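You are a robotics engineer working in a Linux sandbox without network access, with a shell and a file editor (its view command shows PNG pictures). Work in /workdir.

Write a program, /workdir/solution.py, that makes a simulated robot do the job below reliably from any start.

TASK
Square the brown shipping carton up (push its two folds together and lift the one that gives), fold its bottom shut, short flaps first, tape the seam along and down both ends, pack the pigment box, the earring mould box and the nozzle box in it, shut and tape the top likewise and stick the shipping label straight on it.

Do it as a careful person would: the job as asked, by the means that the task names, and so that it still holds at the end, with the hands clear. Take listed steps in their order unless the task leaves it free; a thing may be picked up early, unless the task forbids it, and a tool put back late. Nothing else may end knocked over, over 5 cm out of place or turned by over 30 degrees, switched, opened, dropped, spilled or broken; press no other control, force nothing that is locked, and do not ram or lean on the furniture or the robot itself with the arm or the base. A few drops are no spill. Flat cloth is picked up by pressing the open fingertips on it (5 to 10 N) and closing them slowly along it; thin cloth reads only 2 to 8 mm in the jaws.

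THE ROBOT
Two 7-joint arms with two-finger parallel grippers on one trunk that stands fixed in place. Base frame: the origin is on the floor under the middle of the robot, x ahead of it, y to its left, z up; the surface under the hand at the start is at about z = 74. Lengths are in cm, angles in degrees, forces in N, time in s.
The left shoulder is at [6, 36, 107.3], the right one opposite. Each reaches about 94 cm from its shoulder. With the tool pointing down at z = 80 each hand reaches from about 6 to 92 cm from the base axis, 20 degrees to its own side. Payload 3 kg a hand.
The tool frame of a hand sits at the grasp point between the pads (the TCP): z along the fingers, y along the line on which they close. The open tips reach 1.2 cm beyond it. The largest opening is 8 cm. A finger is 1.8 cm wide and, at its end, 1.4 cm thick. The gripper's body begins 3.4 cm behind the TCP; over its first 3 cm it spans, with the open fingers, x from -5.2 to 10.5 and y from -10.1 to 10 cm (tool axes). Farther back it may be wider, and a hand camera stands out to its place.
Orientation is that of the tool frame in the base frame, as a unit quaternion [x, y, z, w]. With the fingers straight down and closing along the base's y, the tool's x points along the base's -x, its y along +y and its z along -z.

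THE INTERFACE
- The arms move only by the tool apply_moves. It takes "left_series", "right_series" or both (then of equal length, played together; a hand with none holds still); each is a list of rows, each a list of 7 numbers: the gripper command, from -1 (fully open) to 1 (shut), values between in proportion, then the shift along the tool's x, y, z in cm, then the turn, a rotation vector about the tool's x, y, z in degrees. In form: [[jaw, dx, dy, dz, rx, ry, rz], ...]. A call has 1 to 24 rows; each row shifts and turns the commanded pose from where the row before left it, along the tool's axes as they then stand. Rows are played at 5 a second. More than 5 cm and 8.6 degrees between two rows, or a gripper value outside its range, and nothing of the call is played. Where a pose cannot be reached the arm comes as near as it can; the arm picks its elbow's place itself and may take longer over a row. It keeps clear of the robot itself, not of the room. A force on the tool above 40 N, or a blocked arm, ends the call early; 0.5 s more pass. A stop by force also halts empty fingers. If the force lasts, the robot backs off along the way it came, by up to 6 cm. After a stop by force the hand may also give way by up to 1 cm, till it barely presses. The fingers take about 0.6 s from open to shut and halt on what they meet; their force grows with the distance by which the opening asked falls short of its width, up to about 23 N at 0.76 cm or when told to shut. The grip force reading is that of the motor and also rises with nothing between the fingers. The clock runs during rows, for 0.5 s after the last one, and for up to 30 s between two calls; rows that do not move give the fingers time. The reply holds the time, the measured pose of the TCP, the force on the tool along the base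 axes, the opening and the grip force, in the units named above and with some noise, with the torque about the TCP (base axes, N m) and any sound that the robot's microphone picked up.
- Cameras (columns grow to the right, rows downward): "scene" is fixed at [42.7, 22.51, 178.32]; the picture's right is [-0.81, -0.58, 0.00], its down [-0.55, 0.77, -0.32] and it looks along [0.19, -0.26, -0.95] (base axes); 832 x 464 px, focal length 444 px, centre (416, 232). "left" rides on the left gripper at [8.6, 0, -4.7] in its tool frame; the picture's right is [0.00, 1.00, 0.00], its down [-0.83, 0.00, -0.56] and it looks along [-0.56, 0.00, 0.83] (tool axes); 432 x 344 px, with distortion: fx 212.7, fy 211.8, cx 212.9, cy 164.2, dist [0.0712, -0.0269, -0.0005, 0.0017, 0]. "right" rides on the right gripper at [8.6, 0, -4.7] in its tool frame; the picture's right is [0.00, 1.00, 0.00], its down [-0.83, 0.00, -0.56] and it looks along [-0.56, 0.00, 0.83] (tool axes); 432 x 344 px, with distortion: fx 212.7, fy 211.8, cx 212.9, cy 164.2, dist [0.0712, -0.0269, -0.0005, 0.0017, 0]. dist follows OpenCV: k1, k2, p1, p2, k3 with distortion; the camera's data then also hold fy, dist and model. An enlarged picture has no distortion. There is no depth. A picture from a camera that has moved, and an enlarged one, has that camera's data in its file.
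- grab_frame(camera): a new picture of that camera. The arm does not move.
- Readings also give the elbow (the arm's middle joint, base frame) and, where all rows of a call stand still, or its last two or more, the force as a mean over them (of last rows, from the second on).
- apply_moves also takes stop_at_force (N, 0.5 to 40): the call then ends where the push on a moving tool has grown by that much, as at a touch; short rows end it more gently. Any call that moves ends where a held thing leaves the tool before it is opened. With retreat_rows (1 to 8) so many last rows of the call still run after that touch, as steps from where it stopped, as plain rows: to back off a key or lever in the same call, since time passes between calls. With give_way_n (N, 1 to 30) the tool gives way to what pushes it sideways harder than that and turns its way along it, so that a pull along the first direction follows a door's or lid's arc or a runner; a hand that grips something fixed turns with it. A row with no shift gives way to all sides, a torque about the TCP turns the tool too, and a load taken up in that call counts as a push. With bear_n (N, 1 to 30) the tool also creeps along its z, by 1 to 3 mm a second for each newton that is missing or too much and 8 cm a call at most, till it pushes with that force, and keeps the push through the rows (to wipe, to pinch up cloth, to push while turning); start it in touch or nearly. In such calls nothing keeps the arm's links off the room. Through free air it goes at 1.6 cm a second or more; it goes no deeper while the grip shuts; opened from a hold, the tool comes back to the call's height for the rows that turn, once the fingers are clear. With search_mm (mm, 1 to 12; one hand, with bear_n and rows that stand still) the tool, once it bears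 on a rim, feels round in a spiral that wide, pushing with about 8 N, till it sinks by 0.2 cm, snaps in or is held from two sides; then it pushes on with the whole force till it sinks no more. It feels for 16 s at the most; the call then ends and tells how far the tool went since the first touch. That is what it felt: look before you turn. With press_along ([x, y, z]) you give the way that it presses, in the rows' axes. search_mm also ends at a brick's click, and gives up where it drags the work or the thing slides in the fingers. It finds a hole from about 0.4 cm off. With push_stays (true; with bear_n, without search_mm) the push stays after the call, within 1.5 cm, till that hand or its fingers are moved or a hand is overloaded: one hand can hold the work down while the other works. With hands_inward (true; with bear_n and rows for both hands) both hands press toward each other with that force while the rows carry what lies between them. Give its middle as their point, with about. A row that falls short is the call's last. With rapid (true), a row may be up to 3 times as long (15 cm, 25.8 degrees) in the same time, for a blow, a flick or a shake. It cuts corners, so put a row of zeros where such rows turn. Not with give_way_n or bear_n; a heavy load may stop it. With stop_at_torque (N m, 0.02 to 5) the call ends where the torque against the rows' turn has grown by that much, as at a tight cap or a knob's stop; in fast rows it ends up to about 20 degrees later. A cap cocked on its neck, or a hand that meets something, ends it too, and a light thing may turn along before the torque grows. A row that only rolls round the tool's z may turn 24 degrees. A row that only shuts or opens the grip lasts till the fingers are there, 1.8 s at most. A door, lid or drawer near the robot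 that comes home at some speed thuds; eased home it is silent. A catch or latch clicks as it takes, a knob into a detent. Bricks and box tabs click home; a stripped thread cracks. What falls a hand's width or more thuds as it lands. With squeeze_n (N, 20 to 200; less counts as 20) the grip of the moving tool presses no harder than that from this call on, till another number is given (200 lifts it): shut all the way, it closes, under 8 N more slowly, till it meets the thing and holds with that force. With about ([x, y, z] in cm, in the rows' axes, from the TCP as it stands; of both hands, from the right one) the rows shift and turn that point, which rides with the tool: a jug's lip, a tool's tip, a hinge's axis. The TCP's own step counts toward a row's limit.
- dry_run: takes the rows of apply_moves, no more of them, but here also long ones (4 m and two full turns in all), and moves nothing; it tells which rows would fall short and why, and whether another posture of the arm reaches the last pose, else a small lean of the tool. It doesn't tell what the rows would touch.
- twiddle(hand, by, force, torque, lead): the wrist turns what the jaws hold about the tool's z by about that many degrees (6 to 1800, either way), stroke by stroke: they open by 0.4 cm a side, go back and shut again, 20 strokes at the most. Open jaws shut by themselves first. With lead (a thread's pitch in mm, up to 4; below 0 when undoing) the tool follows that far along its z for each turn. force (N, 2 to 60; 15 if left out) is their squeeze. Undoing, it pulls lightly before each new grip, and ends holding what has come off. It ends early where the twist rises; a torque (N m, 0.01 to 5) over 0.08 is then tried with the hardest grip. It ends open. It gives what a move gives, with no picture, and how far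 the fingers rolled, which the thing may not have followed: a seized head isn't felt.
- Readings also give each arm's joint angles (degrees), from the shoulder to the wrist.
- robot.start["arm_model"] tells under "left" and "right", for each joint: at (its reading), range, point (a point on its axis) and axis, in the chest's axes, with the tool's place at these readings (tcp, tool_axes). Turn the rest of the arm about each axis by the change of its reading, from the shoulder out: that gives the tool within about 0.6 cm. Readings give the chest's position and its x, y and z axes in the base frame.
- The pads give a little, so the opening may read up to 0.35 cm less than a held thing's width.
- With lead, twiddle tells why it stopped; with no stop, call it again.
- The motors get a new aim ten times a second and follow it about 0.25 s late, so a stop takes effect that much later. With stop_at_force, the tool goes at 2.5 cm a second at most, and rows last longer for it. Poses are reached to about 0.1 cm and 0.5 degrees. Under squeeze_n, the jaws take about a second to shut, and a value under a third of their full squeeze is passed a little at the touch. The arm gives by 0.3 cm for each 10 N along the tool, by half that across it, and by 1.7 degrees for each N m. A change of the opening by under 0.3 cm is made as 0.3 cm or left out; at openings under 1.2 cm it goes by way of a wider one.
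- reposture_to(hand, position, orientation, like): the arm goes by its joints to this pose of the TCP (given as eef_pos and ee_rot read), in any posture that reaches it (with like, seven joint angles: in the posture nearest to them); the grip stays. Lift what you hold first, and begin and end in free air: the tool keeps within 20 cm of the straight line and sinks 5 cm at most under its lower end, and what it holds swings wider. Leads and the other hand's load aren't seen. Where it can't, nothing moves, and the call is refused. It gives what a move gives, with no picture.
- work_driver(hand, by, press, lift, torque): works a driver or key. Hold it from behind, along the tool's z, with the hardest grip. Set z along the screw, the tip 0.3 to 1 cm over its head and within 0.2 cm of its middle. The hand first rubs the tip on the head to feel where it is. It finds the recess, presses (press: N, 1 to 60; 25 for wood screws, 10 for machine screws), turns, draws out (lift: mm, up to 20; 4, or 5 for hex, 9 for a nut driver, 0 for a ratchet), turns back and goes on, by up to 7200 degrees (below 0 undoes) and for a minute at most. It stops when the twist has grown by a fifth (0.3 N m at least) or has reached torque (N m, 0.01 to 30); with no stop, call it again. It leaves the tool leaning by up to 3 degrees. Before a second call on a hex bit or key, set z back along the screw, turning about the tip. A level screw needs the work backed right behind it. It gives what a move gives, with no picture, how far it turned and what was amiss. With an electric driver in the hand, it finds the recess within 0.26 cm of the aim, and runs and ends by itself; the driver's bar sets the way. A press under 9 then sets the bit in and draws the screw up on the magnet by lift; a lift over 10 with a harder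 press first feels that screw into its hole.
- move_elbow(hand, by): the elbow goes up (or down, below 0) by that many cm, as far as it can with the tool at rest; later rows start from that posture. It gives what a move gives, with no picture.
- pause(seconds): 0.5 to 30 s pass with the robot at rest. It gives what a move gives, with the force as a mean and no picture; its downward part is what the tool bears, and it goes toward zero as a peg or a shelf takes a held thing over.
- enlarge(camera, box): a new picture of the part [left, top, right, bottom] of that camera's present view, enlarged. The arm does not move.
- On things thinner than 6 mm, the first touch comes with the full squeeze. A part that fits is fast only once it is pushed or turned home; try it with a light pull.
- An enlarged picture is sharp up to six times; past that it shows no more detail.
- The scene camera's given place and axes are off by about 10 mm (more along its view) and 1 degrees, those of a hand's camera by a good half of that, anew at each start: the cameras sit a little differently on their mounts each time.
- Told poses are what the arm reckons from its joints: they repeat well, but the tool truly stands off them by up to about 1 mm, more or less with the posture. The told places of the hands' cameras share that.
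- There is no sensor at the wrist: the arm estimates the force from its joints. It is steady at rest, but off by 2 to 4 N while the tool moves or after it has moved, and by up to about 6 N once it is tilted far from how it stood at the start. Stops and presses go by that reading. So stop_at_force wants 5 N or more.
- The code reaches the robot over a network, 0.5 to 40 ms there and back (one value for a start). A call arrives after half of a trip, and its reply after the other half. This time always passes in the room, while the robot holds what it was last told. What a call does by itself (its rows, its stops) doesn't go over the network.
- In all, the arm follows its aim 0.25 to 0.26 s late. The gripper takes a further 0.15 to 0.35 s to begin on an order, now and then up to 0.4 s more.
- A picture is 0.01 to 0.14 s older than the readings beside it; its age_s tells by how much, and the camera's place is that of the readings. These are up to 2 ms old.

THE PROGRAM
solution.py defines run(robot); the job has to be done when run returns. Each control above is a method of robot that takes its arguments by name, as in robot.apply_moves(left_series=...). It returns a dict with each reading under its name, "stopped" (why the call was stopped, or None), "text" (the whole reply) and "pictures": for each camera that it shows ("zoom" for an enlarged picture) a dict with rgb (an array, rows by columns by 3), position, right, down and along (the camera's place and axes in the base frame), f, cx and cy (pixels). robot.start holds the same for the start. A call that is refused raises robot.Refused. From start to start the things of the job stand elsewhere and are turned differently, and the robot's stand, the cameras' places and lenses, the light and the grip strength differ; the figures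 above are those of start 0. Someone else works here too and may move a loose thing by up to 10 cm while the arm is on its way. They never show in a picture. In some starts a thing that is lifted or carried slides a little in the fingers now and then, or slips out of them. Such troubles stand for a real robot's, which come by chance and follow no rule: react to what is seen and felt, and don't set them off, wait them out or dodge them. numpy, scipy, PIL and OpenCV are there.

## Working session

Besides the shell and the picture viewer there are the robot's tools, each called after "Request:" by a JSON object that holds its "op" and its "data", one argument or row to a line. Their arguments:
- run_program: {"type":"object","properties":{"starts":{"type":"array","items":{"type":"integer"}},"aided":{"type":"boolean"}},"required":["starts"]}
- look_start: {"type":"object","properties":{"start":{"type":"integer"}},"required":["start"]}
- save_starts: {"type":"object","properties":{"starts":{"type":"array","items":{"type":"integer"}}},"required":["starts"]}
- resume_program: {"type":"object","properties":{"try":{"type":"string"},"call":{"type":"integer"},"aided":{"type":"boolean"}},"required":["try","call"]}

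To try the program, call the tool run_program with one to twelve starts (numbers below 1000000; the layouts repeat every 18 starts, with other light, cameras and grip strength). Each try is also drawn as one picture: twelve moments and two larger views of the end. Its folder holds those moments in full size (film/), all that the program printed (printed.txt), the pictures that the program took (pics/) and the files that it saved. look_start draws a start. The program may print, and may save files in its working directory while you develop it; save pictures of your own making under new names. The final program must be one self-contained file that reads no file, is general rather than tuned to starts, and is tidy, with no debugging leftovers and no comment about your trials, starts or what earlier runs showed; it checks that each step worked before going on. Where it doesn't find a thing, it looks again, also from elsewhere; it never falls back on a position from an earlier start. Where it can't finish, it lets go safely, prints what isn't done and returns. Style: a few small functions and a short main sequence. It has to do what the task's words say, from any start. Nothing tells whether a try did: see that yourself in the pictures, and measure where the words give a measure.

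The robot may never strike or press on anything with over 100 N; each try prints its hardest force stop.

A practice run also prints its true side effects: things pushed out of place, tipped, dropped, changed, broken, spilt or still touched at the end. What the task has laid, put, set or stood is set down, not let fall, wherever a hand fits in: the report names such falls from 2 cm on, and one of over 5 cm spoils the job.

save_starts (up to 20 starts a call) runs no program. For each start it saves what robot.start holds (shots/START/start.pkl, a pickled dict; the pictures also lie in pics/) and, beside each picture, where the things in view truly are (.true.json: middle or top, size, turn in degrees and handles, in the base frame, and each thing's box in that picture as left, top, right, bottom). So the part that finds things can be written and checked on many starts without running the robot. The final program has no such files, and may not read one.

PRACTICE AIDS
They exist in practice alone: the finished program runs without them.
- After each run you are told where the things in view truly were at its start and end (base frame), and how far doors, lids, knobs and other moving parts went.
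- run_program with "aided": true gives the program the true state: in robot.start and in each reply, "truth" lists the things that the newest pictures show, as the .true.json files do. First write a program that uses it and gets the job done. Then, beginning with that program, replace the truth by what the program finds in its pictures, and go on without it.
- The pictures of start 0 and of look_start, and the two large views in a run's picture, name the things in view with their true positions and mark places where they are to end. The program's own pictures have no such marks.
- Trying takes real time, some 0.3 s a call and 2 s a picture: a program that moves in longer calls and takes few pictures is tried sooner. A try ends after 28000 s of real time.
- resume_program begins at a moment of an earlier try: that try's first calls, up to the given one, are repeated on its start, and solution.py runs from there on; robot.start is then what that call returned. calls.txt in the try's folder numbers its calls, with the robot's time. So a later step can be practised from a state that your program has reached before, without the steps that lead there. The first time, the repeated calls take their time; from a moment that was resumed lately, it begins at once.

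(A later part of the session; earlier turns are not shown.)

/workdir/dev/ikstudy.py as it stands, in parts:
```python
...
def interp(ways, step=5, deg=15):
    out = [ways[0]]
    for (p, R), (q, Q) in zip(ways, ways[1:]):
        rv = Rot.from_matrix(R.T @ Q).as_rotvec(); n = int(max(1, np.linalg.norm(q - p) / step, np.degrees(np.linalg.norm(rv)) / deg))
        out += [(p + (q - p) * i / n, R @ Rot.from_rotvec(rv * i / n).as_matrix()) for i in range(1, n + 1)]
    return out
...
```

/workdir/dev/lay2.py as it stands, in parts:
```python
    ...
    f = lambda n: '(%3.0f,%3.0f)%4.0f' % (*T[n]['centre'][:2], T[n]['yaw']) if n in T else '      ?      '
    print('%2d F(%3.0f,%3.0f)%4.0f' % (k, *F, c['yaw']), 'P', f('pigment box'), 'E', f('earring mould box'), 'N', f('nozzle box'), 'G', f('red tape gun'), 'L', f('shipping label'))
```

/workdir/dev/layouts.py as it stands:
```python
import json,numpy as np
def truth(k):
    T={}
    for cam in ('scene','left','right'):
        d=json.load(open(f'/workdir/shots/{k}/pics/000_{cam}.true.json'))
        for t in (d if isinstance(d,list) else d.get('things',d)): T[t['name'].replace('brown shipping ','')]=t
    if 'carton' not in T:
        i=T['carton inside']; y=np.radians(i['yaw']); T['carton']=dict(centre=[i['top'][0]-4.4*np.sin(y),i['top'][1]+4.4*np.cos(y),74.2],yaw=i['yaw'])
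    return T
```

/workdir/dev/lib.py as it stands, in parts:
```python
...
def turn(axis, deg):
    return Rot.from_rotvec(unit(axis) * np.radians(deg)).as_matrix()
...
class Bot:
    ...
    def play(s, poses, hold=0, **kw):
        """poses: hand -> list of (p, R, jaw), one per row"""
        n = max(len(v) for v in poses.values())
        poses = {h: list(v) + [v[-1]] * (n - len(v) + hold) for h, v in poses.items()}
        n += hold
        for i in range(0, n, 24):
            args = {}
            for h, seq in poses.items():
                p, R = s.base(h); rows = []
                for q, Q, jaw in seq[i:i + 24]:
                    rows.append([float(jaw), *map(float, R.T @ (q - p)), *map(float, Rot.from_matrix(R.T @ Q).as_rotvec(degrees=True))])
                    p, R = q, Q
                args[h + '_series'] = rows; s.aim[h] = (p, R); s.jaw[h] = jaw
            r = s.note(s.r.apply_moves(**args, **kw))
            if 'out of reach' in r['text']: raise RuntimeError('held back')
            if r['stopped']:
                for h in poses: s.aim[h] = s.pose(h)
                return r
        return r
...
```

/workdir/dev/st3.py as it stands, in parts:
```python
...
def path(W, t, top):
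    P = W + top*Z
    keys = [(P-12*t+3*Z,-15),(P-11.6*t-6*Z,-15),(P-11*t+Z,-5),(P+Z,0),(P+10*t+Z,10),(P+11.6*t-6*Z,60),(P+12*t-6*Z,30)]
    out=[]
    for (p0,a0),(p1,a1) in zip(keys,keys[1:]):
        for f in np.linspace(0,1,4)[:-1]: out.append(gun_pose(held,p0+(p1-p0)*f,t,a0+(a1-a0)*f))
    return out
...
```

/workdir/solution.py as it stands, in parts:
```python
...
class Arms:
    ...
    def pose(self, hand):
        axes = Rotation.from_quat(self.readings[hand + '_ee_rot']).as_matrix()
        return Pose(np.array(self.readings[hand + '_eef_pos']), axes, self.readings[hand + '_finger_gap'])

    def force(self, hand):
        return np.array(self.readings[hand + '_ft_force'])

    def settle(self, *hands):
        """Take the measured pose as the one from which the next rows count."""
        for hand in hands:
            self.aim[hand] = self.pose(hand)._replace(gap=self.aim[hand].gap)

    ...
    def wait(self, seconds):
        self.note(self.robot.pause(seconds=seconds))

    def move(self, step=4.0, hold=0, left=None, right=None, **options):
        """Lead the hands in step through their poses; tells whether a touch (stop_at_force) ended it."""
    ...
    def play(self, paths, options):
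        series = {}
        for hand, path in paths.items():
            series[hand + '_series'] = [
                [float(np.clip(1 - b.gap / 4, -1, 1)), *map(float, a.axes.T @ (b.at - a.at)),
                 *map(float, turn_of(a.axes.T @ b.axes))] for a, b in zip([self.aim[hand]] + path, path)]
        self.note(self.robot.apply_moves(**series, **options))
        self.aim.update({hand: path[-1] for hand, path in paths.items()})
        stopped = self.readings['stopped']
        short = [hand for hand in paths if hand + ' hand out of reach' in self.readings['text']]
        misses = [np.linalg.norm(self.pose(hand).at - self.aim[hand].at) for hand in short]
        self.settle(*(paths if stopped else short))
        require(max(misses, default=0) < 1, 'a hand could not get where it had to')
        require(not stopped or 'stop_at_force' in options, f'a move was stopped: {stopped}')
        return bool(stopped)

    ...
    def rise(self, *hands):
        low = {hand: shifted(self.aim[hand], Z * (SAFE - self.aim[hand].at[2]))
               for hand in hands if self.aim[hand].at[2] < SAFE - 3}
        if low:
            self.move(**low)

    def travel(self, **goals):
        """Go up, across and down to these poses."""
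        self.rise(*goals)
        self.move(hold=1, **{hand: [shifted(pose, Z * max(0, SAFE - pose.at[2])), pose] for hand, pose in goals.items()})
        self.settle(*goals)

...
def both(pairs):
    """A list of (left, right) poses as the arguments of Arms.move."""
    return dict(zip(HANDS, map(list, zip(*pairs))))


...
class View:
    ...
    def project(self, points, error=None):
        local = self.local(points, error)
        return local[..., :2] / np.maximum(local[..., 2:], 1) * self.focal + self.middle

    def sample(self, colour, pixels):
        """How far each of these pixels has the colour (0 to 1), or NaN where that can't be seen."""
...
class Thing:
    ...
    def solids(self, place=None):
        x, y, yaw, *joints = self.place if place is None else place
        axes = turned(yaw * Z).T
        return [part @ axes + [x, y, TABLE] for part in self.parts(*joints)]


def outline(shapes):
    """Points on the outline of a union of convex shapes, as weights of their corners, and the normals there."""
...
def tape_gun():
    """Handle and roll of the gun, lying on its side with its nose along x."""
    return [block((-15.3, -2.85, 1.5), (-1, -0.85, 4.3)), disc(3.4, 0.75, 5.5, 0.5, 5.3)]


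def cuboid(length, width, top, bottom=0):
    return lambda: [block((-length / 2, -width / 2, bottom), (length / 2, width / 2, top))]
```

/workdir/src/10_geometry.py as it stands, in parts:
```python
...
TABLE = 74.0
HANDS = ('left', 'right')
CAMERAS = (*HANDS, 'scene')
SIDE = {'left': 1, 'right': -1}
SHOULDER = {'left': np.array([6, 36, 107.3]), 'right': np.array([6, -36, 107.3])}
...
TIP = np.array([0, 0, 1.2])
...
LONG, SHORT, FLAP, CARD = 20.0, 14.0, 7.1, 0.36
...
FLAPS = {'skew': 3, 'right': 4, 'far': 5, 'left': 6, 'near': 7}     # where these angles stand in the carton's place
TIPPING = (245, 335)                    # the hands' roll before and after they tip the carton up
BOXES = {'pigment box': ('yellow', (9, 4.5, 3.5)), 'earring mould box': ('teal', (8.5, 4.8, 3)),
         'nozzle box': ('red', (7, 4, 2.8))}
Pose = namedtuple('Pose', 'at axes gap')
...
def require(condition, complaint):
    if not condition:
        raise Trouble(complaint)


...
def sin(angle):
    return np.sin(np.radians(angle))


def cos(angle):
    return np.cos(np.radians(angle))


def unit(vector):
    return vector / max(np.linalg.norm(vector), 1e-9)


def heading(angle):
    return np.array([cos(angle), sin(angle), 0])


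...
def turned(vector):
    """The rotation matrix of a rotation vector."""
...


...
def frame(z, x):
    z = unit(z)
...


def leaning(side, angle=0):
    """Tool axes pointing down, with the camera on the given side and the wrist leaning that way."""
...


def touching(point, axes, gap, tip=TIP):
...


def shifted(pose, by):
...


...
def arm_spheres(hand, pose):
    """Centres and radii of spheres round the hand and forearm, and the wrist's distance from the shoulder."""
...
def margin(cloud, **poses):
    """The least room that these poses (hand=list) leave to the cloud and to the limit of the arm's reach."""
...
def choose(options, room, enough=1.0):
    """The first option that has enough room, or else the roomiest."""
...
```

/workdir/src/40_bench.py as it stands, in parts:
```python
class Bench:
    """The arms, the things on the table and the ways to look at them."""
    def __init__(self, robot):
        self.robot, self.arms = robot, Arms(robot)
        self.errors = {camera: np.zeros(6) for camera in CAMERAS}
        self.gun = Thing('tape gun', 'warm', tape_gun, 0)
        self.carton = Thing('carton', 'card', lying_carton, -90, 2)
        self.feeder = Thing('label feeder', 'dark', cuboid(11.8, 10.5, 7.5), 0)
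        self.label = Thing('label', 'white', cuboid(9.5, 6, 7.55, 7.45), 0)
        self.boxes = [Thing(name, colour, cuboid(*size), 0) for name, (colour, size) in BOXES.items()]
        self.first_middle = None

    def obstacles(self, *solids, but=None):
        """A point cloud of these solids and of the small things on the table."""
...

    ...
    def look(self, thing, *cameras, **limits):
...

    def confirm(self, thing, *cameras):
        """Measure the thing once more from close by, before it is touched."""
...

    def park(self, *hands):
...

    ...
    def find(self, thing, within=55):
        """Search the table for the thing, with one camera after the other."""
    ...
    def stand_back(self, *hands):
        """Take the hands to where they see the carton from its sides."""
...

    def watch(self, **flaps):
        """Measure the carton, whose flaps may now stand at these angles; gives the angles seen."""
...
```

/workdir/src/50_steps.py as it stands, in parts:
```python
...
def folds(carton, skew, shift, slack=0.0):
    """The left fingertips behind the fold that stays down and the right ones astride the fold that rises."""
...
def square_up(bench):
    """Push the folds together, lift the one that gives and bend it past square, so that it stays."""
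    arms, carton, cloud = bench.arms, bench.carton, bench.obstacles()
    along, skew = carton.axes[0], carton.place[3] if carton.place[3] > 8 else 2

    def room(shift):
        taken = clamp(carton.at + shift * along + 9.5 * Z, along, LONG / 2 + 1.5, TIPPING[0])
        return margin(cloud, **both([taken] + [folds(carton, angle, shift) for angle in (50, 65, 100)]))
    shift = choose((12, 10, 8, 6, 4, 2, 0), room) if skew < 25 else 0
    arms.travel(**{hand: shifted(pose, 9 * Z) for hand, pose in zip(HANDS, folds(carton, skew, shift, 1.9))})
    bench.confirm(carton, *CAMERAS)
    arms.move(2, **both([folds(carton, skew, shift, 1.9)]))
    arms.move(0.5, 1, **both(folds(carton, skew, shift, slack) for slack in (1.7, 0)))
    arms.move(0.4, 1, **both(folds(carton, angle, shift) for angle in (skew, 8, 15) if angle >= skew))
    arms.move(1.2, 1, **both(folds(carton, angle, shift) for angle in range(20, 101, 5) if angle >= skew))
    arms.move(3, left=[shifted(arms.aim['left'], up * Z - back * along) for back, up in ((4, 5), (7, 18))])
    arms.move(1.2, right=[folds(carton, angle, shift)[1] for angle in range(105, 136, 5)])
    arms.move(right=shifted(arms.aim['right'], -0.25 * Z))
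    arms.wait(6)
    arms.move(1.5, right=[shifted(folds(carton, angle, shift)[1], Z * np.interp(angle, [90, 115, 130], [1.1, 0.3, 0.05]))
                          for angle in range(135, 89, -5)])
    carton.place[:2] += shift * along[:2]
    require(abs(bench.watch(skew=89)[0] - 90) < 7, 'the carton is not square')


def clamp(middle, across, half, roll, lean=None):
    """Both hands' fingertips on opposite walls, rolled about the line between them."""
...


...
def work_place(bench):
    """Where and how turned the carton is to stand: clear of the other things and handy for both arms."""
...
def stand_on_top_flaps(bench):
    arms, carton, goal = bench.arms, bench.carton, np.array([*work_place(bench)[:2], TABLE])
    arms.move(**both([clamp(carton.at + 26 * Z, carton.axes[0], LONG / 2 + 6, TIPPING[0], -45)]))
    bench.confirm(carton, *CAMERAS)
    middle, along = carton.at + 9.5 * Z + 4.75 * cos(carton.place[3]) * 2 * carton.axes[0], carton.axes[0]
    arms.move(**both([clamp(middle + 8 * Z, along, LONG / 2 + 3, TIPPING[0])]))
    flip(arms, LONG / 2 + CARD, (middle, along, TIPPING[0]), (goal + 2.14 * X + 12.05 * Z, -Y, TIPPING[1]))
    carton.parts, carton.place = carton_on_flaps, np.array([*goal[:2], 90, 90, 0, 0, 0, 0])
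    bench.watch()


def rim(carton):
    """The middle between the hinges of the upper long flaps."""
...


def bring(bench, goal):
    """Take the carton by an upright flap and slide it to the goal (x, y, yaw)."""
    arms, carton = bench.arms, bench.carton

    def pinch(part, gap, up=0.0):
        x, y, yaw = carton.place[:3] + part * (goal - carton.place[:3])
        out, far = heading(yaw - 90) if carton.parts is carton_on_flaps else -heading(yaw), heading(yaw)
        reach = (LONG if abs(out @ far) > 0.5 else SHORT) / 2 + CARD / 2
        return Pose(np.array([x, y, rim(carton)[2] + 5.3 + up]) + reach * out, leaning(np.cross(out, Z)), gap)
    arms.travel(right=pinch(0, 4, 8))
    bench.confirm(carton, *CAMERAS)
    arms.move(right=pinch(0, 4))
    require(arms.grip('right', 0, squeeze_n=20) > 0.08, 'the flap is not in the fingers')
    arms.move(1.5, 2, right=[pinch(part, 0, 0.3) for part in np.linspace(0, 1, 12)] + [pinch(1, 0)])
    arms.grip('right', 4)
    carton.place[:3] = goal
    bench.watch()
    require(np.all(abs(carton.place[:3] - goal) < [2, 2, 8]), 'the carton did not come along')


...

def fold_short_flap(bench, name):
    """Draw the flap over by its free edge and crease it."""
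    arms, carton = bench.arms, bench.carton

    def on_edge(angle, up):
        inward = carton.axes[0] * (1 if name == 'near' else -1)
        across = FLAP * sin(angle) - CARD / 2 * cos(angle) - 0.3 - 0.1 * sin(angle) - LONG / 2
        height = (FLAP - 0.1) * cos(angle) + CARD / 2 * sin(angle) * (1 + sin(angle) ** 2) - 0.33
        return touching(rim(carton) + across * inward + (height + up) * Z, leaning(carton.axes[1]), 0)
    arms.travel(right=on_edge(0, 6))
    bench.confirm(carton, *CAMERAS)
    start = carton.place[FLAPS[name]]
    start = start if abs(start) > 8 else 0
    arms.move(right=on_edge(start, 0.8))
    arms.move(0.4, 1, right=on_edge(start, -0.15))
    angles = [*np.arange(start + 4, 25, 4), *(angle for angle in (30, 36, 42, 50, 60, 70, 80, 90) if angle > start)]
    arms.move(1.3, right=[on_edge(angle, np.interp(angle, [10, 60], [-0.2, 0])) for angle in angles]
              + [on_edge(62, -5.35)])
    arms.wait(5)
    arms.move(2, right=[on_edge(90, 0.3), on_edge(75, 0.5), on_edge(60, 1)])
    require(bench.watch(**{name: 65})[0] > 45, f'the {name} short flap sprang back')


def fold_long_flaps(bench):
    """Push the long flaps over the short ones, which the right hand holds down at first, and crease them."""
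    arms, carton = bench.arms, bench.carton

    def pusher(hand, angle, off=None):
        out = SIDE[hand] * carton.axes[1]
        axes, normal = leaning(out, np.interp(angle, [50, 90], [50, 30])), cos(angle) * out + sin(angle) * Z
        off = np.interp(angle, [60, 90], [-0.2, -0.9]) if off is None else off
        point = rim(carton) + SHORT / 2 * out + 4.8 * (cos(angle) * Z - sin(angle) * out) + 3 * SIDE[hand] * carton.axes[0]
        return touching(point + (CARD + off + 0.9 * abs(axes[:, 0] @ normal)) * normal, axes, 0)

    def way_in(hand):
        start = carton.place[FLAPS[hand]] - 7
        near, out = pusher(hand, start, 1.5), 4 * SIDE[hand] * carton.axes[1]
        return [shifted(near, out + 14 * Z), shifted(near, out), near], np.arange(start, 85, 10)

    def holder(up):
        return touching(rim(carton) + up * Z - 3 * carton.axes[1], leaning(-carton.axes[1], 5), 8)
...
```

```bash
cd /workdir/src; python3 - <<'E'
p='50_steps.py'; s=open(p).read()
s=s.replace("""    middle, along = carton.at + 9.5 * Z + 4.75 * cos(carton.place[3]) * 2 * carton.axes[0], carton.axes[0]
""","""    along, skew = carton.axes[0], carton.place[3]
    middle = carton.at + 9.5 * (Z + cos(skew) * along)
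""").replace("np.array([*goal[:2], 90, 90, 0, 0, 0, 0])","np.array([*goal[:2], 90, skew, 0, 0, 0, 0])")
s=s.replace("""    require(arms.grip('right', 0, squeeze_n=20) > 0.08, 'the flap is not in the fingers')
""","""    arms.grip('right', 0, squeeze_n=20)
""")
s=s.replace('''    """Take the carton by an upright flap and slide it to the goal (x, y, yaw)."""
    arms, carton = bench.arms, bench.carton

    def pinch(part, gap, up=0.0):
        x, y, yaw = carton.place[:3] + part * (goal - carton.place[:3])
        out, far = heading(yaw - 90) if carton.parts is carton_on_flaps else -heading(yaw), heading(yaw)
        reach = (LONG if abs(out @ far) > 0.5 else SHORT) / 2 + CARD / 2
        return Pose(np.array([x, y, rim(carton)[2] + 5.3 + up]) + reach * out, leaning(np.cross(out, Z)), gap)
''','''    """Take the carton by its right or its near flap and slide it to the goal (x, y, yaw)."""
    arms, carton = bench.arms, bench.carton
    side, width = (-90, SHORT) if carton.parts is carton_on_flaps else (180, LONG)
    if np.all(abs(carton.place[:3] - goal) < [1.5, 1.5, 5]):
        return

    def pinch(part, gap, up=0.0):
        x, y, yaw = carton.place[:3] + part * (goal - carton.place[:3])
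        point = np.array([x, y, rim(carton)[2] + 5.3 + up]) + (width + CARD) / 2 * heading(yaw + side)
        return Pose(point, leaning(heading(yaw + side - 90)), gap)
''')
a=s.index('def fold_short_flap')
s=s[:a]+'''def fold_short_flap(bench, name):
    """Draw the flap over by its free edge and crease it."""
    arms, carton = bench.arms, bench.carton

    def finger(inward, up):
        ahead = (LONG / 2 - inward) * (1 if name == 'far' else -1)
        return touching(rim(carton) + ahead * carton.axes[0] + (up - CARD) * Z, leaning(carton.axes[1]), 0)

    def on_edge(angle, up):
        return finger(7 * sin(angle) - CARD / 2 * cos(angle) - 0.3,
                      7 * cos(angle) + CARD / 2 * sin(angle) * (1 + sin(angle) ** 2) + up)
    arms.travel(right=on_edge(0, 6))
    bench.confirm(carton, *CAMERAS)
    start = carton.place[FLAPS[name]] if abs(carton.place[FLAPS[name]]) > 8 else 0
    angles = [*np.arange(start + 4, 28, 4), *(angle for angle in (30, 36, 42, 50, 60, 70, 80, 90) if angle > start)]
    arms.move(right=on_edge(start, 0.8))
    arms.move(0.4, 1, right=on_edge(start, -0.15))
    arms.move(1.3, right=[on_edge(angle, np.interp(angle, [10, 60], [-0.2, 0])) for angle in angles] + [finger(6.3, -1.8)])
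    arms.wait(5)
    arms.move(2, right=[on_edge(90, 0.3), on_edge(75, 0.5), on_edge(60, 1)])
    require(bench.watch(**{name: 65})[0] > 45, f'the {name} short flap sprang back')


def fold_long_flaps(bench):
    """Push the long flaps over the short ones, which the right hand holds down at first, and crease them."""
    arms, carton = bench.arms, bench.carton
    reached = {hand: carton.place[FLAPS[hand]] - 7 for hand in HANDS}

    def pusher(hand, angle, off):
        out = SIDE[hand] * carton.axes[1]
        axes, normal = leaning(out, np.interp(angle, [50, 90], [50, 30])), cos(angle) * out + sin(angle) * Z
        point = rim(carton) + SHORT / 2 * out + 4.8 * (cos(angle) * Z - sin(angle) * out) + 3 * SIDE[hand] * carton.axes[0]
        return touching(point + (CARD + off + 0.9 * abs(axes[:, 0] @ normal)) * normal, axes, 0)

    def way_in(hand):
        near, out = pusher(hand, reached[hand], 1.5), 4 * SIDE[hand] * carton.axes[1]
        return [shifted(near, out + 14 * Z), shifted(near, out), near]

    def push(hand, last):
        angles, reached[hand] = [*np.arange(reached[hand], last, 10), last], last
        arms.move(1.4, **{hand: [pusher(hand, angle, np.interp(angle, [60, 90], [-0.2, -0.9])) for angle in angles]})

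    def holder(up):
        return touching(rim(carton) + up * Z - 3 * carton.axes[1], leaning(-carton.axes[1], 5), 8)
    arms.travel(left=way_in('left')[0], right=holder(12))
    bench.confirm(carton, *CAMERAS)
    arms.move(left=way_in('left')[1:])
    if max(reached.values()) < 10:
        arms.move(right=holder(5))
        arms.move(0.8, 2, right=holder(-0.8))
        push('left', 50)
    arms.move(right=[holder(12), way_in('right')[0]])
    push('left', 90)
    arms.move(right=way_in('right')[1:])
    push('right', 90)
    arms.wait(8)
    arms.move(2, **{hand: [pusher(hand, angle, 0.5) for angle in (80, 60, 40)] + [pusher(hand, 40, 8)] for hand in HANDS})
    carton.place[[FLAPS['far'], FLAPS['near']]] = 75
    require(min(bench.watch(left=50, right=50)) > 42, 'the long flaps sprang back')
'''
open(p,'w').write(s)
p='10_geometry.py'; s=open(p).read()
s=s.replace("BOXES = {","""HANDLE = np.array([-4.2, -1.85, 2.9])   # where the tape gun is gripped, in its own frame
ROLLER = np.array([14.15, -5.05, 2.9])
BOXES = {""")
open(p,'w').write(s)
E
cat > 60_tape.py <<'E'


# ------------------------------------------------------------------------------------ taping

def gun_grip(slip=np.zeros(6)):
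    """The gun's pose in the tool frame, once it has slipped by this shift and turn."""
    axes = leaning(-X, 17.6).T @ turned(slip[3:])
    return Pose(axes @ (slip[:3] - HANDLE), axes, 0)


def holding(grip, point, place, axes):
    """The hand's pose that brings this point of the gun to the place, with the gun along these axes."""
    tool = axes @ grip.axes.T
    return Pose(place - axes @ point - tool @ grip.at, tool, 0)


def roller_at(carton, grip, ahead, up, tilt):
    """The roller over the seam, measured from the middle of the top, with the gun's nose tilted from straight down."""
    far, left, _ = carton.axes
    nose = sin(tilt) * far - cos(tilt) * Z
    place = rim(carton) + ahead * far + (CARD / 2 + up) * Z
    return holding(grip, ROLLER, place, np.column_stack([nose, np.cross(nose, left), -left]))


def take_gun(bench):
    arms, gun = bench.arms, bench.gun

    def over(up):
        return holding(gun_grip(), np.zeros(3), gun.at + up * Z, gun.axes.T)._replace(gap=4.5)
    bench.park('left')
    arms.travel(right=over(12))
    bench.confirm(gun, 'right')
    arms.move(right=over(3))
    arms.move(1, 1, right=over(0))
    require(arms.grip('right', 0, squeeze_n=200) > 1.2, 'the gun is not in the fingers')


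def measure_grip(bench):
    hand, views = bench.arms.pose('right'), [bench.view(camera, bench.gun) for camera in ('left', 'scene')]

    def shapes(slip, view):
        grip = gun_grip(slip)
        return [view.project(hand.at + (grip.at + part @ grip.axes.T) @ hand.axes.T) for part in tape_gun()]
    slip, quality = fit(views, 'warm', shapes, np.zeros(6), [1, 0.1, 0.5, 1.5, 3, 1.5])
    require(quality > 0.5, 'the gun is not seen in the hand')
    return gun_grip(slip)


def lay_tape(bench, grip):
    """Roll the tape up the far wall, along the seam and down the near wall, and tear it off."""
    arms, carton = bench.arms, bench.carton
    far, left, _ = carton.axes
    top = rim(carton) + CARD / 2 * Z

    def roll(step, *stations):
        arms.move(step, 2, right=[roller_at(carton, grip, *station) for station in stations])

    def on_seam(aside, up):
        return touching(top - 5.2 * far + aside * left + up * Z, leaning(unit(left - far), 15), 7.2)

    def on_edge(aside, up):
        return touching(top + aside * left + up * Z, leaning(left, 38), 5.2, TIP + 0.9 * X)
    roll(3, (13.5, -4.3, 10))
    arms.settle('right')
    arms.move(left=[on_seam(10, 14), on_seam(0, 12), on_seam(0, 6)])
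    arms.move(0.7, 2, left=on_seam(0, -0.7))
    arms.sounds.clear()
    roll(0.5, (10.7, -4.3, 10))
    roll(0.5, (10.7, -1, 10))
    require('rip' in arms.sounds, 'the tape did not take')
    roll(0.5, *[(10.2 + 0.5 * cos(angle), sin(angle) - 0.2, 10) for angle in (0, 30, 60, 90)], (6, 0.8, 10))
    arms.move(1, left=on_seam(0, 1))
    arms.move(left=[shifted(on_seam(8, 6), -3 * far), on_edge(14, 6), on_edge(5.8, 3)])
    arms.move(0.7, 2, left=on_edge(5.8, -1))
    roll(1, (3, 0.8, 10))
    roll(1, (-3, 0.8, 30))
    roll(1, (-9.7, 0.8, 54))
    roll(0.3, (-10.5, 0.9, 54), (-11.5, 0.6, 54), (-11.9, -0.3, 54), (-11.9, -1.8, 54))
    roll(0.3, (-11, -1.8, 54))
    roll(0.4, (-11, -5.2, 54))
    require('snap' not in arms.sounds, 'the tape tore too soon')
    for tilt in range(50, 29, -4):
        if 'snap' not in arms.sounds:
            roll(0.5, (-11, -5.2, tilt))
    require('snap' in arms.sounds, 'the tape did not tear off')
    roll(1.5, (-13.5, -5.2, 38), (-16, 3, 30))


def put_gun_back(bench, grip):
    arms, gun = bench.arms, bench.gun

    def over(up):
        return holding(grip, np.zeros(3), gun.at + up * Z, gun.axes.T)
    bench.park('left')
    arms.move(right=[shifted(arms.aim['right'], 8 * Z), over(32), over(2)])
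    arms.move(0.5, 2, right=over(0))
    arms.grip('right', 4.5)


def tape_seam(bench):
    arms, carton, grip = bench.arms, bench.carton, gun_grip()
    take_gun(bench)
    try:
        arms.rise('right')
        arms.move(3, 2, right=roller_at(carton, grip, 14, 11, 10))
        bench.stand_back('left')
        require(bench.look(carton, 'left', 'scene'), 'the carton is out of sight')
        grip = measure_grip(bench)
        lay_tape(bench, grip)
    finally:
        if arms.pose('right').gap > 1.2:
            put_gun_back(bench, grip)
    require(min(bench.watch(left=89, right=89, far=89, near=89)[:2]) > 80, 'the tape does not hold the flaps')
E
cat > 70_pack.py <<'E'


# ---------------------------------------------------------------------- packing and labelling

def grasps(box):
    """Ways (hand, pose) to take the box by one end, the better ones first."""
    length, width, height = BOXES[box.name][1]
    for lean, hand, side in itertools.product((None, 0, 10, 20, 30), HANDS[::-1], (box.axes[0], -box.axes[0])):
        axes = leaning(side, 20) if lean is None else turned(lean * unit(np.cross(Z, SHOULDER[hand] - box.at))) @ leaning(side)
        point = box.at + (length / 2 - 1.6) * side + (height - 0.65 - width / 2 * abs(axes[2, 1])) * Z
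        yield hand, touching(point, axes, width + 2.2)


def plan_pick(bench, box):
    """Where the carton should stand for the box to be taken, and the grasp."""
    carton, rooms = bench.carton, []
    for shift in ((0, 0), (-3, 0), (0, -7), (0, 7), (-3, -7), (-3, 7), (-6, -12), (-6, 12)):
        place = carton.place.copy()
        place[:2] = np.maximum(place[:2] + shift, [min(place[0], bench.first_middle[0] - 3), -np.inf])
        middle, cloud = np.array([*place[:2], TABLE + 2]), bench.obstacles(*carton.solids(place), but=box)
        free = bench.obstacles().query(middle)[0] - 12 if any(shift) else np.inf
        for hand, grasp in grasps(box):
            reach = 68 - arm_spheres(hand, Pose(middle + 10 * Z, leaning(X), 4))[2]
            room = margin(cloud, **{hand: [shifted(grasp, up * Z) for up in (0, 4, 8, 16)]})
            rooms.append((min(free, reach, room), place[:3], hand, grasp))
    return choose(rooms, lambda option: option[0], 0.7)[1:]


def lower_into(bench, hand, corners, end, floor):
    """Set the held box, whose corners are given in the tool frame, down against one end of the carton."""
    arms, carton = bench.arms, bench.carton
    ahead, low = min(9.7 + corners[:, 0].min(), 3.8), max(7.0, floor + corners[:, 2].max())

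    def inside(short, up):
        return Pose(carton.at + end * (ahead - short) * carton.axes[0] + up * Z, leaning(-end * carton.axes[0]), 0)
    arms.travel(**{hand: inside(1, 30)})
    require(bench.look(carton, *CAMERAS), 'the carton is out of sight')
    require(arms.pose(hand).gap > 3, 'the box has slipped out')
    arms.move(3, **{hand: [inside(1, 26), inside(1, 11)]})
    arms.move(0.7, 2, **{hand: [inside(0, 9), inside(0, low)]})
    arms.grip(hand, arms.pose(hand).gap + 1.2)
    arms.move(2, 1, **{hand: [inside(0.5, 24)._replace(gap=arms.aim[hand].gap)]})


def seen_inside(bench, box, camera):
    view, carton = bench.view(camera, box), bench.carton
    floor = carton.at + np.mgrid[-9:10, -6:7, 4:5].T[0] @ carton.axes
    return np.nansum(view.sample(box.colour, view.project(floor))) > 8


def pack(bench, name, end, floor):
    arms, box = bench.arms, next(box for box in bench.boxes if box.name == name)
    bring(bench, plan_pick(bench, box)[0])
    hand, grasp = plan_pick(bench, box)[1:]
    bench.park(*set(HANDS) - {hand})
    arms.travel(**{hand: shifted(grasp, 11 * Z)})
    bench.confirm(box, hand)
    grasp = min((pose for _, pose in grasps(box)), key=lambda pose: np.linalg.norm(pose.axes - grasp.axes))
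    arms.move(**{hand: [shifted(grasp, 8 * Z), shifted(grasp, 2 * Z)]})
    arms.move(1, 1, **{hand: grasp})
    require(arms.grip(hand, 0, squeeze_n=20) > 3, f'the {name} is not in the fingers')
    lower_into(bench, hand, (box.solids()[0] - grasp.at) @ grasp.axes, end, floor)
    require(seen_inside(bench, box, hand), f'the {name} is not seen in the carton')
    bench.boxes.remove(box)
    bench.watch()


def label_hand(tip, toward, pitch, gap):
    return touching(tip, frame(cos(pitch) * toward - sin(pitch) * Z, np.cross(Z, toward)), gap)


def take_label(bench):
    """Pinch the end that overhangs the feeder and peel the label off."""
    arms, label = bench.arms, bench.label

    def at(ahead, up, gap):
        toward = label.axes[0] * np.sign(label.axes[0] @ (bench.feeder.at - label.at))
        return label_hand(label.at + (ahead - 3.4) * toward + (7.5 + up) * Z, toward, 35, gap)
    bench.find(bench.feeder)
    label.place[:2] = bench.feeder.place[:2]
    bench.find(label, 7)
    arms.travel(left=at(-4, 14, 3.2))
    bench.confirm(label, 'left')
    arms.move(left=at(-4, 0.4, 3.2))
    arms.move(1, 2, left=at(0, 0, 3.2))
    arms.grip('left', 0, squeeze_n=200)
    arms.move(0.4, left=at(-1, 2, 0))
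    arms.move(0.7, left=[at(1, 6, 0), at(1, 14, 0)])


def stick_label(bench):
    """Lay the label along the left flap; the right hand holds it while the left lets go, and wipes it down."""
    arms, carton = bench.arms, bench.carton

    def spot(ahead, up):
        return rim(carton) + ahead * carton.axes[0] + 3.5 * carton.axes[1] + (CARD / 2 + up) * Z

    def giver(ahead, up, pitch, gap=0):
        return label_hand(spot(ahead, up), carton.axes[0], pitch, gap)

    def wiper(ahead, up):
        return touching(spot(ahead, up), leaning(-carton.axes[1], 45), 8, TIP + 0.9 * X + 4.7 * Y)
    take_label(bench)
    bench.stand_back('right')
    arms.travel(left=giver(-1.6, 12, 35))
    require(bench.look(carton, *CAMERAS), 'the carton is out of sight')
    arms.move(left=giver(-1.6, 8, 35))
    arms.move(0.6, 2, left=[giver(-1.6, 5.7, 35), giver(-2.4, 4.2, 40), giver(-2.9, 2.7, 45), giver(-3.2, 1.7, 50)])
    arms.move(right=[shifted(wiper(3.5, 10), -8 * carton.axes[1]), wiper(3.5, 2)])
    arms.move(0.5, 2, right=wiper(3.5, -0.6))
    arms.grip('left', 1.3)
    arms.move(0.5, left=[giver(-5, 2.1, 50, 1.3), giver(-8, 4.2, 50, 1.3)])
    arms.move(left=shifted(giver(-10, 16, 50, 1.3), 10 * carton.axes[1]))
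    arms.move(1, right=[wiper(-4.2, -0.6), wiper(-4.2, 2)])
    bench.watch()
    bench.label.parts, bench.label.place = cuboid(9.5, 6, 10.55, 10.45), np.array([*spot(0, 0)[:2], carton.place[2]])
    require(bench.look(bench.label, *CAMERAS, within=4), 'the label is not seen on the carton')
    require(abs(bench.label.place[2] - carton.place[2]) < 6, 'the label is not straight')
E
cat > 90_main.py <<'E'


# ----------------------------------------------------------------------------------- the job

def let_go(bench):
    """Back off, open the fingers and take the hands away."""
    arms = bench.arms
    arms.settle(*HANDS)
    for action in (lambda: arms.move(1, **{hand: shifted(pose, -2 * pose.axes[:, 2]) for hand, pose in arms.aim.items()}),
                   lambda: bench.park(*HANDS)):
        try:
            action()
        except (Trouble, bench.robot.Refused) as trouble:
            print('While backing off:', trouble)


def attempt(bench, title, step, *arguments):
    for number in range(4):
        try:
            if number and step is not survey:
                bench.watch()
            step(bench, *arguments)
            return True
        except (Trouble, bench.robot.Refused) as trouble:
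            print(f'Trying to {title}: {trouble}')
            let_go(bench)
    return False


def shutting(end):
    return [(f'open the long {end} flaps out', spread_long_flaps)] * (end == 'bottom') + [
        (f'fold the far {end} flap', fold_short_flap, 'far'), (f'fold the near {end} flap', fold_short_flap, 'near'),
        (f'fold the long {end} flaps', fold_long_flaps), (f'tape the {end}', tape_seam)]


STEPS = [('find the things', survey), ('square the carton up', square_up), ('stand it up', stand_on_top_flaps),
         ('turn it lengthwise', bring_to_work_place), *shutting('bottom'), ('turn it over', turn_over),
         ('open the long top flaps out', spread_long_flaps), ('pack the pigment box', pack, 'pigment box', -1, 0.8),
         ('pack the earring mould box', pack, 'earring mould box', 1, 0.8), ('pack the nozzle box', pack, 'nozzle box', 1, 3.8),
         ('bring the carton back', bring_to_work_place), *shutting('top'), ('stick the label on', stick_label)]


def run(robot):
    bench = Bench(robot)
    undone = list(itertools.dropwhile(lambda step: attempt(bench, *step), STEPS))
    let_go(bench)
    print('Not done: ' + ', '.join(step[0] for step in undone) if undone else 'Done.')
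E
cat > ../dev/hook.py <<'E'


# ---- dev hooks
import pickle, os, time, traceback
np.set_printoptions(precision=2, suppress=True, linewidth=220)
DEV = dict(truth={}, n=0, calls=0, stop=None, first=0, state=None, tries=2)
class Spy:
    def __init__(self, r): self._r = r; self.start = r.start; self.Refused = r.Refused
    def __getattr__(self, name):
        f = getattr(self._r, name)
        def call(**k):
            r = f(**k); DEV['calls'] += 1
            for t in r.get('truth', []): DEV['truth'][t['name'].replace('brown shipping ', '')] = t
            if name == 'apply_moves':
                import inspect
                where = [f'{x.function}:{x.lineno}' for x in inspect.stack(0)[1:6] if x.function not in ('play', 'move', '<genexpr>', 'call', 'roll')][0]
                F = ' '.join(f"{h[0]}{np.round(r[h + '_ft_force']).astype(int)}" for h in HANDS if np.linalg.norm(r[h + '_ft_force']) > 4.5)
                odd = [l[:230] for l in r['text'].split('\n') if 'heard' in l or 'reach' in l or 'stopped' in l.lower() or 'held back' in l]
                if F or odd: print('   .', DEV['calls'], where, F, *odd)
            return r
        return call
def overlay(view, solids):
    im = np.clip(view.rgb * 150, 0, 255).astype(np.uint8); im[~view.known] //= 2
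    d = [view.project(s) for s in solids]; w, n = outline(d)
    for p in w @ np.vstack(d):
        if abs(p).max() < 5000: cv2.circle(im, tuple(np.int32(np.round(p))), 0, (0, 0, 255), -1)
    if im.shape[1] > 500:
        c = np.clip(np.vstack(d).mean(0), [216, 172], [616, 292]).astype(int); im = im[c[1] - 172:c[1] + 172, c[0] - 216:c[0] + 216]
    return im[..., ::-1]
_fit = fit
def fit(views, colour, shapes, start, spread):
    v, q = _fit(views, colour, shapes, start, spread); DEV.setdefault('q', []).append(q); return v, q
def true_place(thing):
    T = DEV['truth']
    if thing.name == 'carton':
        c = T.get('carton')
        if not c: return None
        if thing.parts is lying_carton: return np.array([*c['centre'][:2], c['yaw']])
        n = heading(c['yaw'] + 90); p = np.array(c['centre'])
        return min((np.array([*(p + sg * 7.18 * n)[:2], c['yaw']]) for sg in (1, -1)), key=lambda a: np.linalg.norm(a[:2] - thing.place[:2]))
    t = T.get({'tape gun': 'red tape gun', 'label': 'shipping label'}.get(thing.name, thing.name))
    return t and np.array([*t['centre'][:2], t['yaw']])
_locate = locate
def locate(thing, views, **k):
    DEV['q'] = []; ok = _locate(thing, views, **k); DEV['n'] += 1; t = true_place(thing)
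    e = '' if t is None else np.r_[thing.place[:2] - t[:2], (thing.place[2] - t[2] + 45) % 90 - 45]
    ang = ' '.join(f"{''.join(w[0] for w in n.split()[1:]).upper()}={x['now']:.0f}" for n, x in sorted(DEV['truth'].items()) if 'now' in x and n.startswith('carton') and abs(x['now']) > 3) if thing.name == 'carton' else ''
    print('  L%d' % DEV['n'], thing.name[:7], 'q%.2f' % max(DEV['q']), np.round(thing.place).astype(int), 'err', e, ang)
    cv2.imwrite('L%03d.jpg' % DEV['n'], np.hstack([overlay(v, thing.solids()) for v in views]))
    return ok
_measure_grip = measure_grip
def measure_grip(bench):
    views = []; old = bench.view
    bench.view = lambda *a: views.append(old(*a)) or views[-1]
    try: g = _measure_grip(bench)
    finally: del bench.view
    p = bench.arms.pose('right'); DEV['n'] += 1
    cv2.imwrite('L%03d.jpg' % DEV['n'], np.hstack([overlay(v, [p.at + (g.at + x @ g.axes.T) @ p.axes.T for x in tape_gun()]) for v in views]))
    t = DEV['truth'].get('red tape gun'); tr = ''
    if t and 'handles' in t:
        cen = p.axes.T @ (np.array(t['centre']) - p.at); d = cen - p.axes.T @ (np.array(t['handles'][0]) - p.at); a = unit(d * [1, 0, 1]); tr = cen + 14.15 * a - 5.05 * Y
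    print('  L%d grip q%.2f roller' % (DEV['n'], DEV['q'][-1]), g.at + g.axes @ ROLLER, 'true', tr); DEV['grip'] = g
    return g
def dump(bench):
    return dict(errors={k: np.round(v, 3).tolist() for k, v in bench.errors.items()}, first=np.round(bench.first_middle, 2).tolist(), model=bench.carton.parts.__name__,
                places={t.name: np.round(t.place, 2).tolist() for t in (bench.carton, bench.gun, bench.feeder, bench.label, *bench.boxes)})
def load(bench, st):
    bench.errors = {k: np.array(v) for k, v in st['errors'].items()}; bench.first_middle = np.array(st['first']); bench.carton.parts = globals()[st['model']]
    bench.boxes = [b for b in bench.boxes if b.name in st['places']]
    for t in (bench.carton, bench.gun, bench.feeder, bench.label, *bench.boxes): t.place = np.array(st['places'][t.name])
def run(robot):
    import json
    bench = Bench(Spy(robot))
    if DEV['state']: load(bench, DEV['state'])
    for i, (title, step, *args) in list(enumerate(STEPS))[DEV['first']:DEV['stop']]:
        print('==', i, title, 'call', DEV['calls'], 't %.0f' % bench.arms.readings['time_s'])
        if i: json.dump(dict(dump(bench), call=DEV['calls']), open('state%02d.json' % i, 'w'))
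        if not attempt(bench, title, step, *args): print('FAILED', title); break
    else:
        json.dump(dict(dump(bench), call=DEV['calls']), open('state%02d.json' % (i + 1), 'w')); print('FINISHED', DEV['calls'])
    if DEV['stop'] is None: let_go(bench)
E
sed -i 's/for number in range(4):/for number in range(TRIES):/' 90_main.py; sed -i 's/^SAFE = .*/&\nTRIES = 4/' 10_geometry.py
cat > mk.sh <<'E'
#!/bin/bash
# mk.sh            : final build
# mk.sh 'python'   : dev build with hooks and that line appended
cd /workdir/src; cat [0-9]*.py > ../solution.py
if [ $# -gt 0 ]; then cat ../dev/hook.py >> ../solution.py; echo "$1" >> ../solution.py; fi
python3 -m py_compile ../solution.py && wc -l ../solution.py; python3 -m pyflakes ../solution.py 2>/dev/null | grep -v "unused\|redefinition" | head
E
./mk.sh "TRIES=2"; cat > ../dev/tp.py <<'E'
# offline planning check with true places
import sys; sys.path.insert(0, '/workdir')
import solution as S; from solution import *
from layouts import truth
class R: start = {f'{h}_{k}': v for h in HANDS for k, v in (('ee_rot', [0, 1, 0, 0]), ('eef_pos', [0, 0, 0]), ('finger_gap', 8))}
_c = S.choose; last = {}
def ch(options, room, enough=1.0):
    o = _c(options, room, enough); last['room'] = room(o); return o
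S.choose = ch
def bench_for(k):
    T = truth(k); b = Bench(R)
    for th, n in [(b.carton, 'carton'), (b.gun, 'red tape gun'), (b.feeder, 'label feeder')] + [(x, x.name) for x in b.boxes]:
        t = T.get(n) or T['shipping label']; th.place[:3] = *t['centre'][:2], t['yaw']
    b.first_middle = b.carton.at + 7 * b.carton.axes[0]; return b
if __name__ == '__main__':
  for k in range(18):
    b = bench_for(k); c = b.carton; along = c.axes[0]; cloud = b.obstacles(); t0 = time.time()
    room = lambda s: margin(cloud, **both([clamp(c.at + s * along + 9.5 * Z, along, LONG / 2 + 1.5, TIPPING[0])] + [folds(c, a, s) for a in (50, 65, 100)]))
    s = ch((12, 10, 8, 6, 4, 2, 0), room); out = '%2d shift %2d %4.1f first %4.1f' % (k, s, last['room'], margin(cloud, **both([folds(c, 2, 0, 1.9)])))
    W = work_place(b); out += ' W %s %4.1f |' % (np.round(W).astype(int), last['room'])
    c.parts = carton_on_bottom; c.place = np.array([*W, 90, -53, 0, -53, 0])
    for box in list(b.boxes):
        p, h, g = plan_pick(b, box); out += ' %s %s lean %2.0f/%2.0f %4.1f |' % (np.round(p[:2] - c.place[:2]).astype(int), h[0], np.degrees(np.arcsin(-g.axes[2, 0])), np.degrees(np.arcsin(abs(g.axes[2, 1]))), last['room']); c.place[:3] = p; b.boxes.remove(box)
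    print(out, np.round(work_place(b)).astype(int), '%.0fs' % (time.time() - t0))
E
cd ../dev; python3 tp.py
```

```text
1159 ../solution.py
 0 shift 12  3.9 first  0.6 W [ 59 -17  21]  2.6 | [0 0] r lean -5/ 8  0.9 | [0 0] r lean 20/ 0  7.5 | [0 0] r lean -0/ 0  0.7 | [ 59 -17  21] 1s
 1 shift 12  6.2 first  4.3 W [ 44 -22  35]  1.6 | [0 0] r lean 20/ 0  1.1 | [0 0] r lean 20/ 0  1.9 | [0 0] r lean 20/ 0  2.0 | [ 45 -22  34] 1s
 2 shift 12  4.6 first  0.6 W [ 57 -14  26]  1.5 | [-3  0] r lean 20/ 0  1.3 | [0 0] r lean 20/ 0  4.2 | [-3  0] r lean 20/ 0  0.8 | [ 59 -16  21] 2s
 3 shift  4  1.2 first  1.7 W [ 61 -30   5] -0.1 | [0 0] r lean 20/ 0  1.6 | [0 0] r lean -0/ 0  1.7 | [0 0] r lean  4/ 9  1.5 | [ 61 -20  15] 1s
 4 shift 12  7.2 first  7.8 W [ 59 -16  21]  3.2 | [0 0] r lean 20/ 0  1.0 | [0 0] r lean 20/ 0  1.0 | [0 0] l lean -16/12  1.2 | [ 59 -16  21] 2s
 5 shift 12  4.8 first  3.5 W [ 60 -17  20]  1.6 | [0 0] r lean -0/ 0  0.9 | [0 0] r lean 20/ 0  1.5 | [  0 -12] r lean 20/ 0  0.8 | [ 60 -17  20] 2s
 6 shift  0 -0.7 first  0.3 W [ 63 -25   8]  2.5 | [  0 -12] r lean  5/29 -1.0 | [0 0] r lean -10/ 2  0.7 | [  0 -12] r lean  0/20  1.3 | [ 63 -25   8] 2s
 7 shift 12  3.5 first -0.4 W [ 59 -15  22]  1.9 | [0 7] r lean 20/ 0  3.6 | [-3  0] l lean -4/ 9  1.1 | [-3  0] r lean -0/ 0  1.5 | [ 59 -15  22] 1s
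 8 shift 12  4.3 first  0.6 W [ 59 -20  18]  1.6 | [0 0] r lean -0/ 0  1.6 | [0 0] r lean -0/ 0  2.1 | [0 0] r lean -0/ 0  1.2 | [ 59 -20  18] 2s
 9 shift 12  3.2 first  2.9 W [ 56 -14  27]  1.6 | [0 0] r lean -0/ 0  3.9 | [0 0] r lean -0/ 0  1.3 | [0 0] r lean 20/ 0  1.1 | [ 59 -16  21] 1s
10 shift  6  2.5 first  5.3 W [ 53 -36   6] -0.0 | [0 0] r lean 20/ 0  4.9 | [0 0] r lean -0/ 0  6.1 | [0 0] r lean -0/ 0  1.1 | [ 59 -22  16] 1s
11 shift 12  4.4 first  0.7 W [ 58 -16  22]  1.6 | [0 0] r lean 20/ 0  2.5 | [0 0] r lean 20/ 0  3.8 | [0 0] l lean 20/ 0  1.8 | [ 59 -16  21] 1s
12 shift 12  5.1 first  1.5 W [ 57 -16  23]  1.5 | [0 0] r lean -0/ 0  1.7 | [0 7] r lean 20/ 0  3.1 | [ 0 -7] r lean -0/ 0  1.0 | [ 57 -16  23] 2s
13 shift 12  5.3 first  6.5 W [ 54 -19  24]  1.5 | [0 0] r lean 20/ 0  1.6 | [0 0] r lean 20/ 0  5.9 | [ 0 -7] r lean -0/ 0  3.3 | [ 59 -19  18] 1s
14 shift  6  1.1 first  1.7 W [ 58 -26  13]  1.6 | [0 0] r lean -0/ 0  0.7 | [0 0] r lean -0/ 0  4.5 | [ 0 -7] r lean 12/16  1.4 | [ 58 -26  13] 2s
15 shift 12  4.0 first  0.1 W [ 54 -12  32]  1.7 | [0 0] r lean -0/ 0  2.2 | [0 0] r lean 20/ 0  4.7 | [0 0] l lean -0/ 0  2.1 | [ 58 -16  23] 1s
16 shift 12  3.0 first  1.2 W [ 56 -23  19]  1.7 | [0 0] r lean -0/ 0  2.0 | [0 0] r lean 20/ 0  3.4 | [0 0] r lean 20/ 0  1.4 | [ 56 -23  19] 1s
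17 shift 12  5.3 first  1.5 W [ 50 -12  35]  1.6 | [0 0] l lean 20/ 0  1.2 | [0 0] r lean 20/ 0  2.7 | [0 0] r lean 20/ 0  0.7 | [ 52 -16  31] 1s
```

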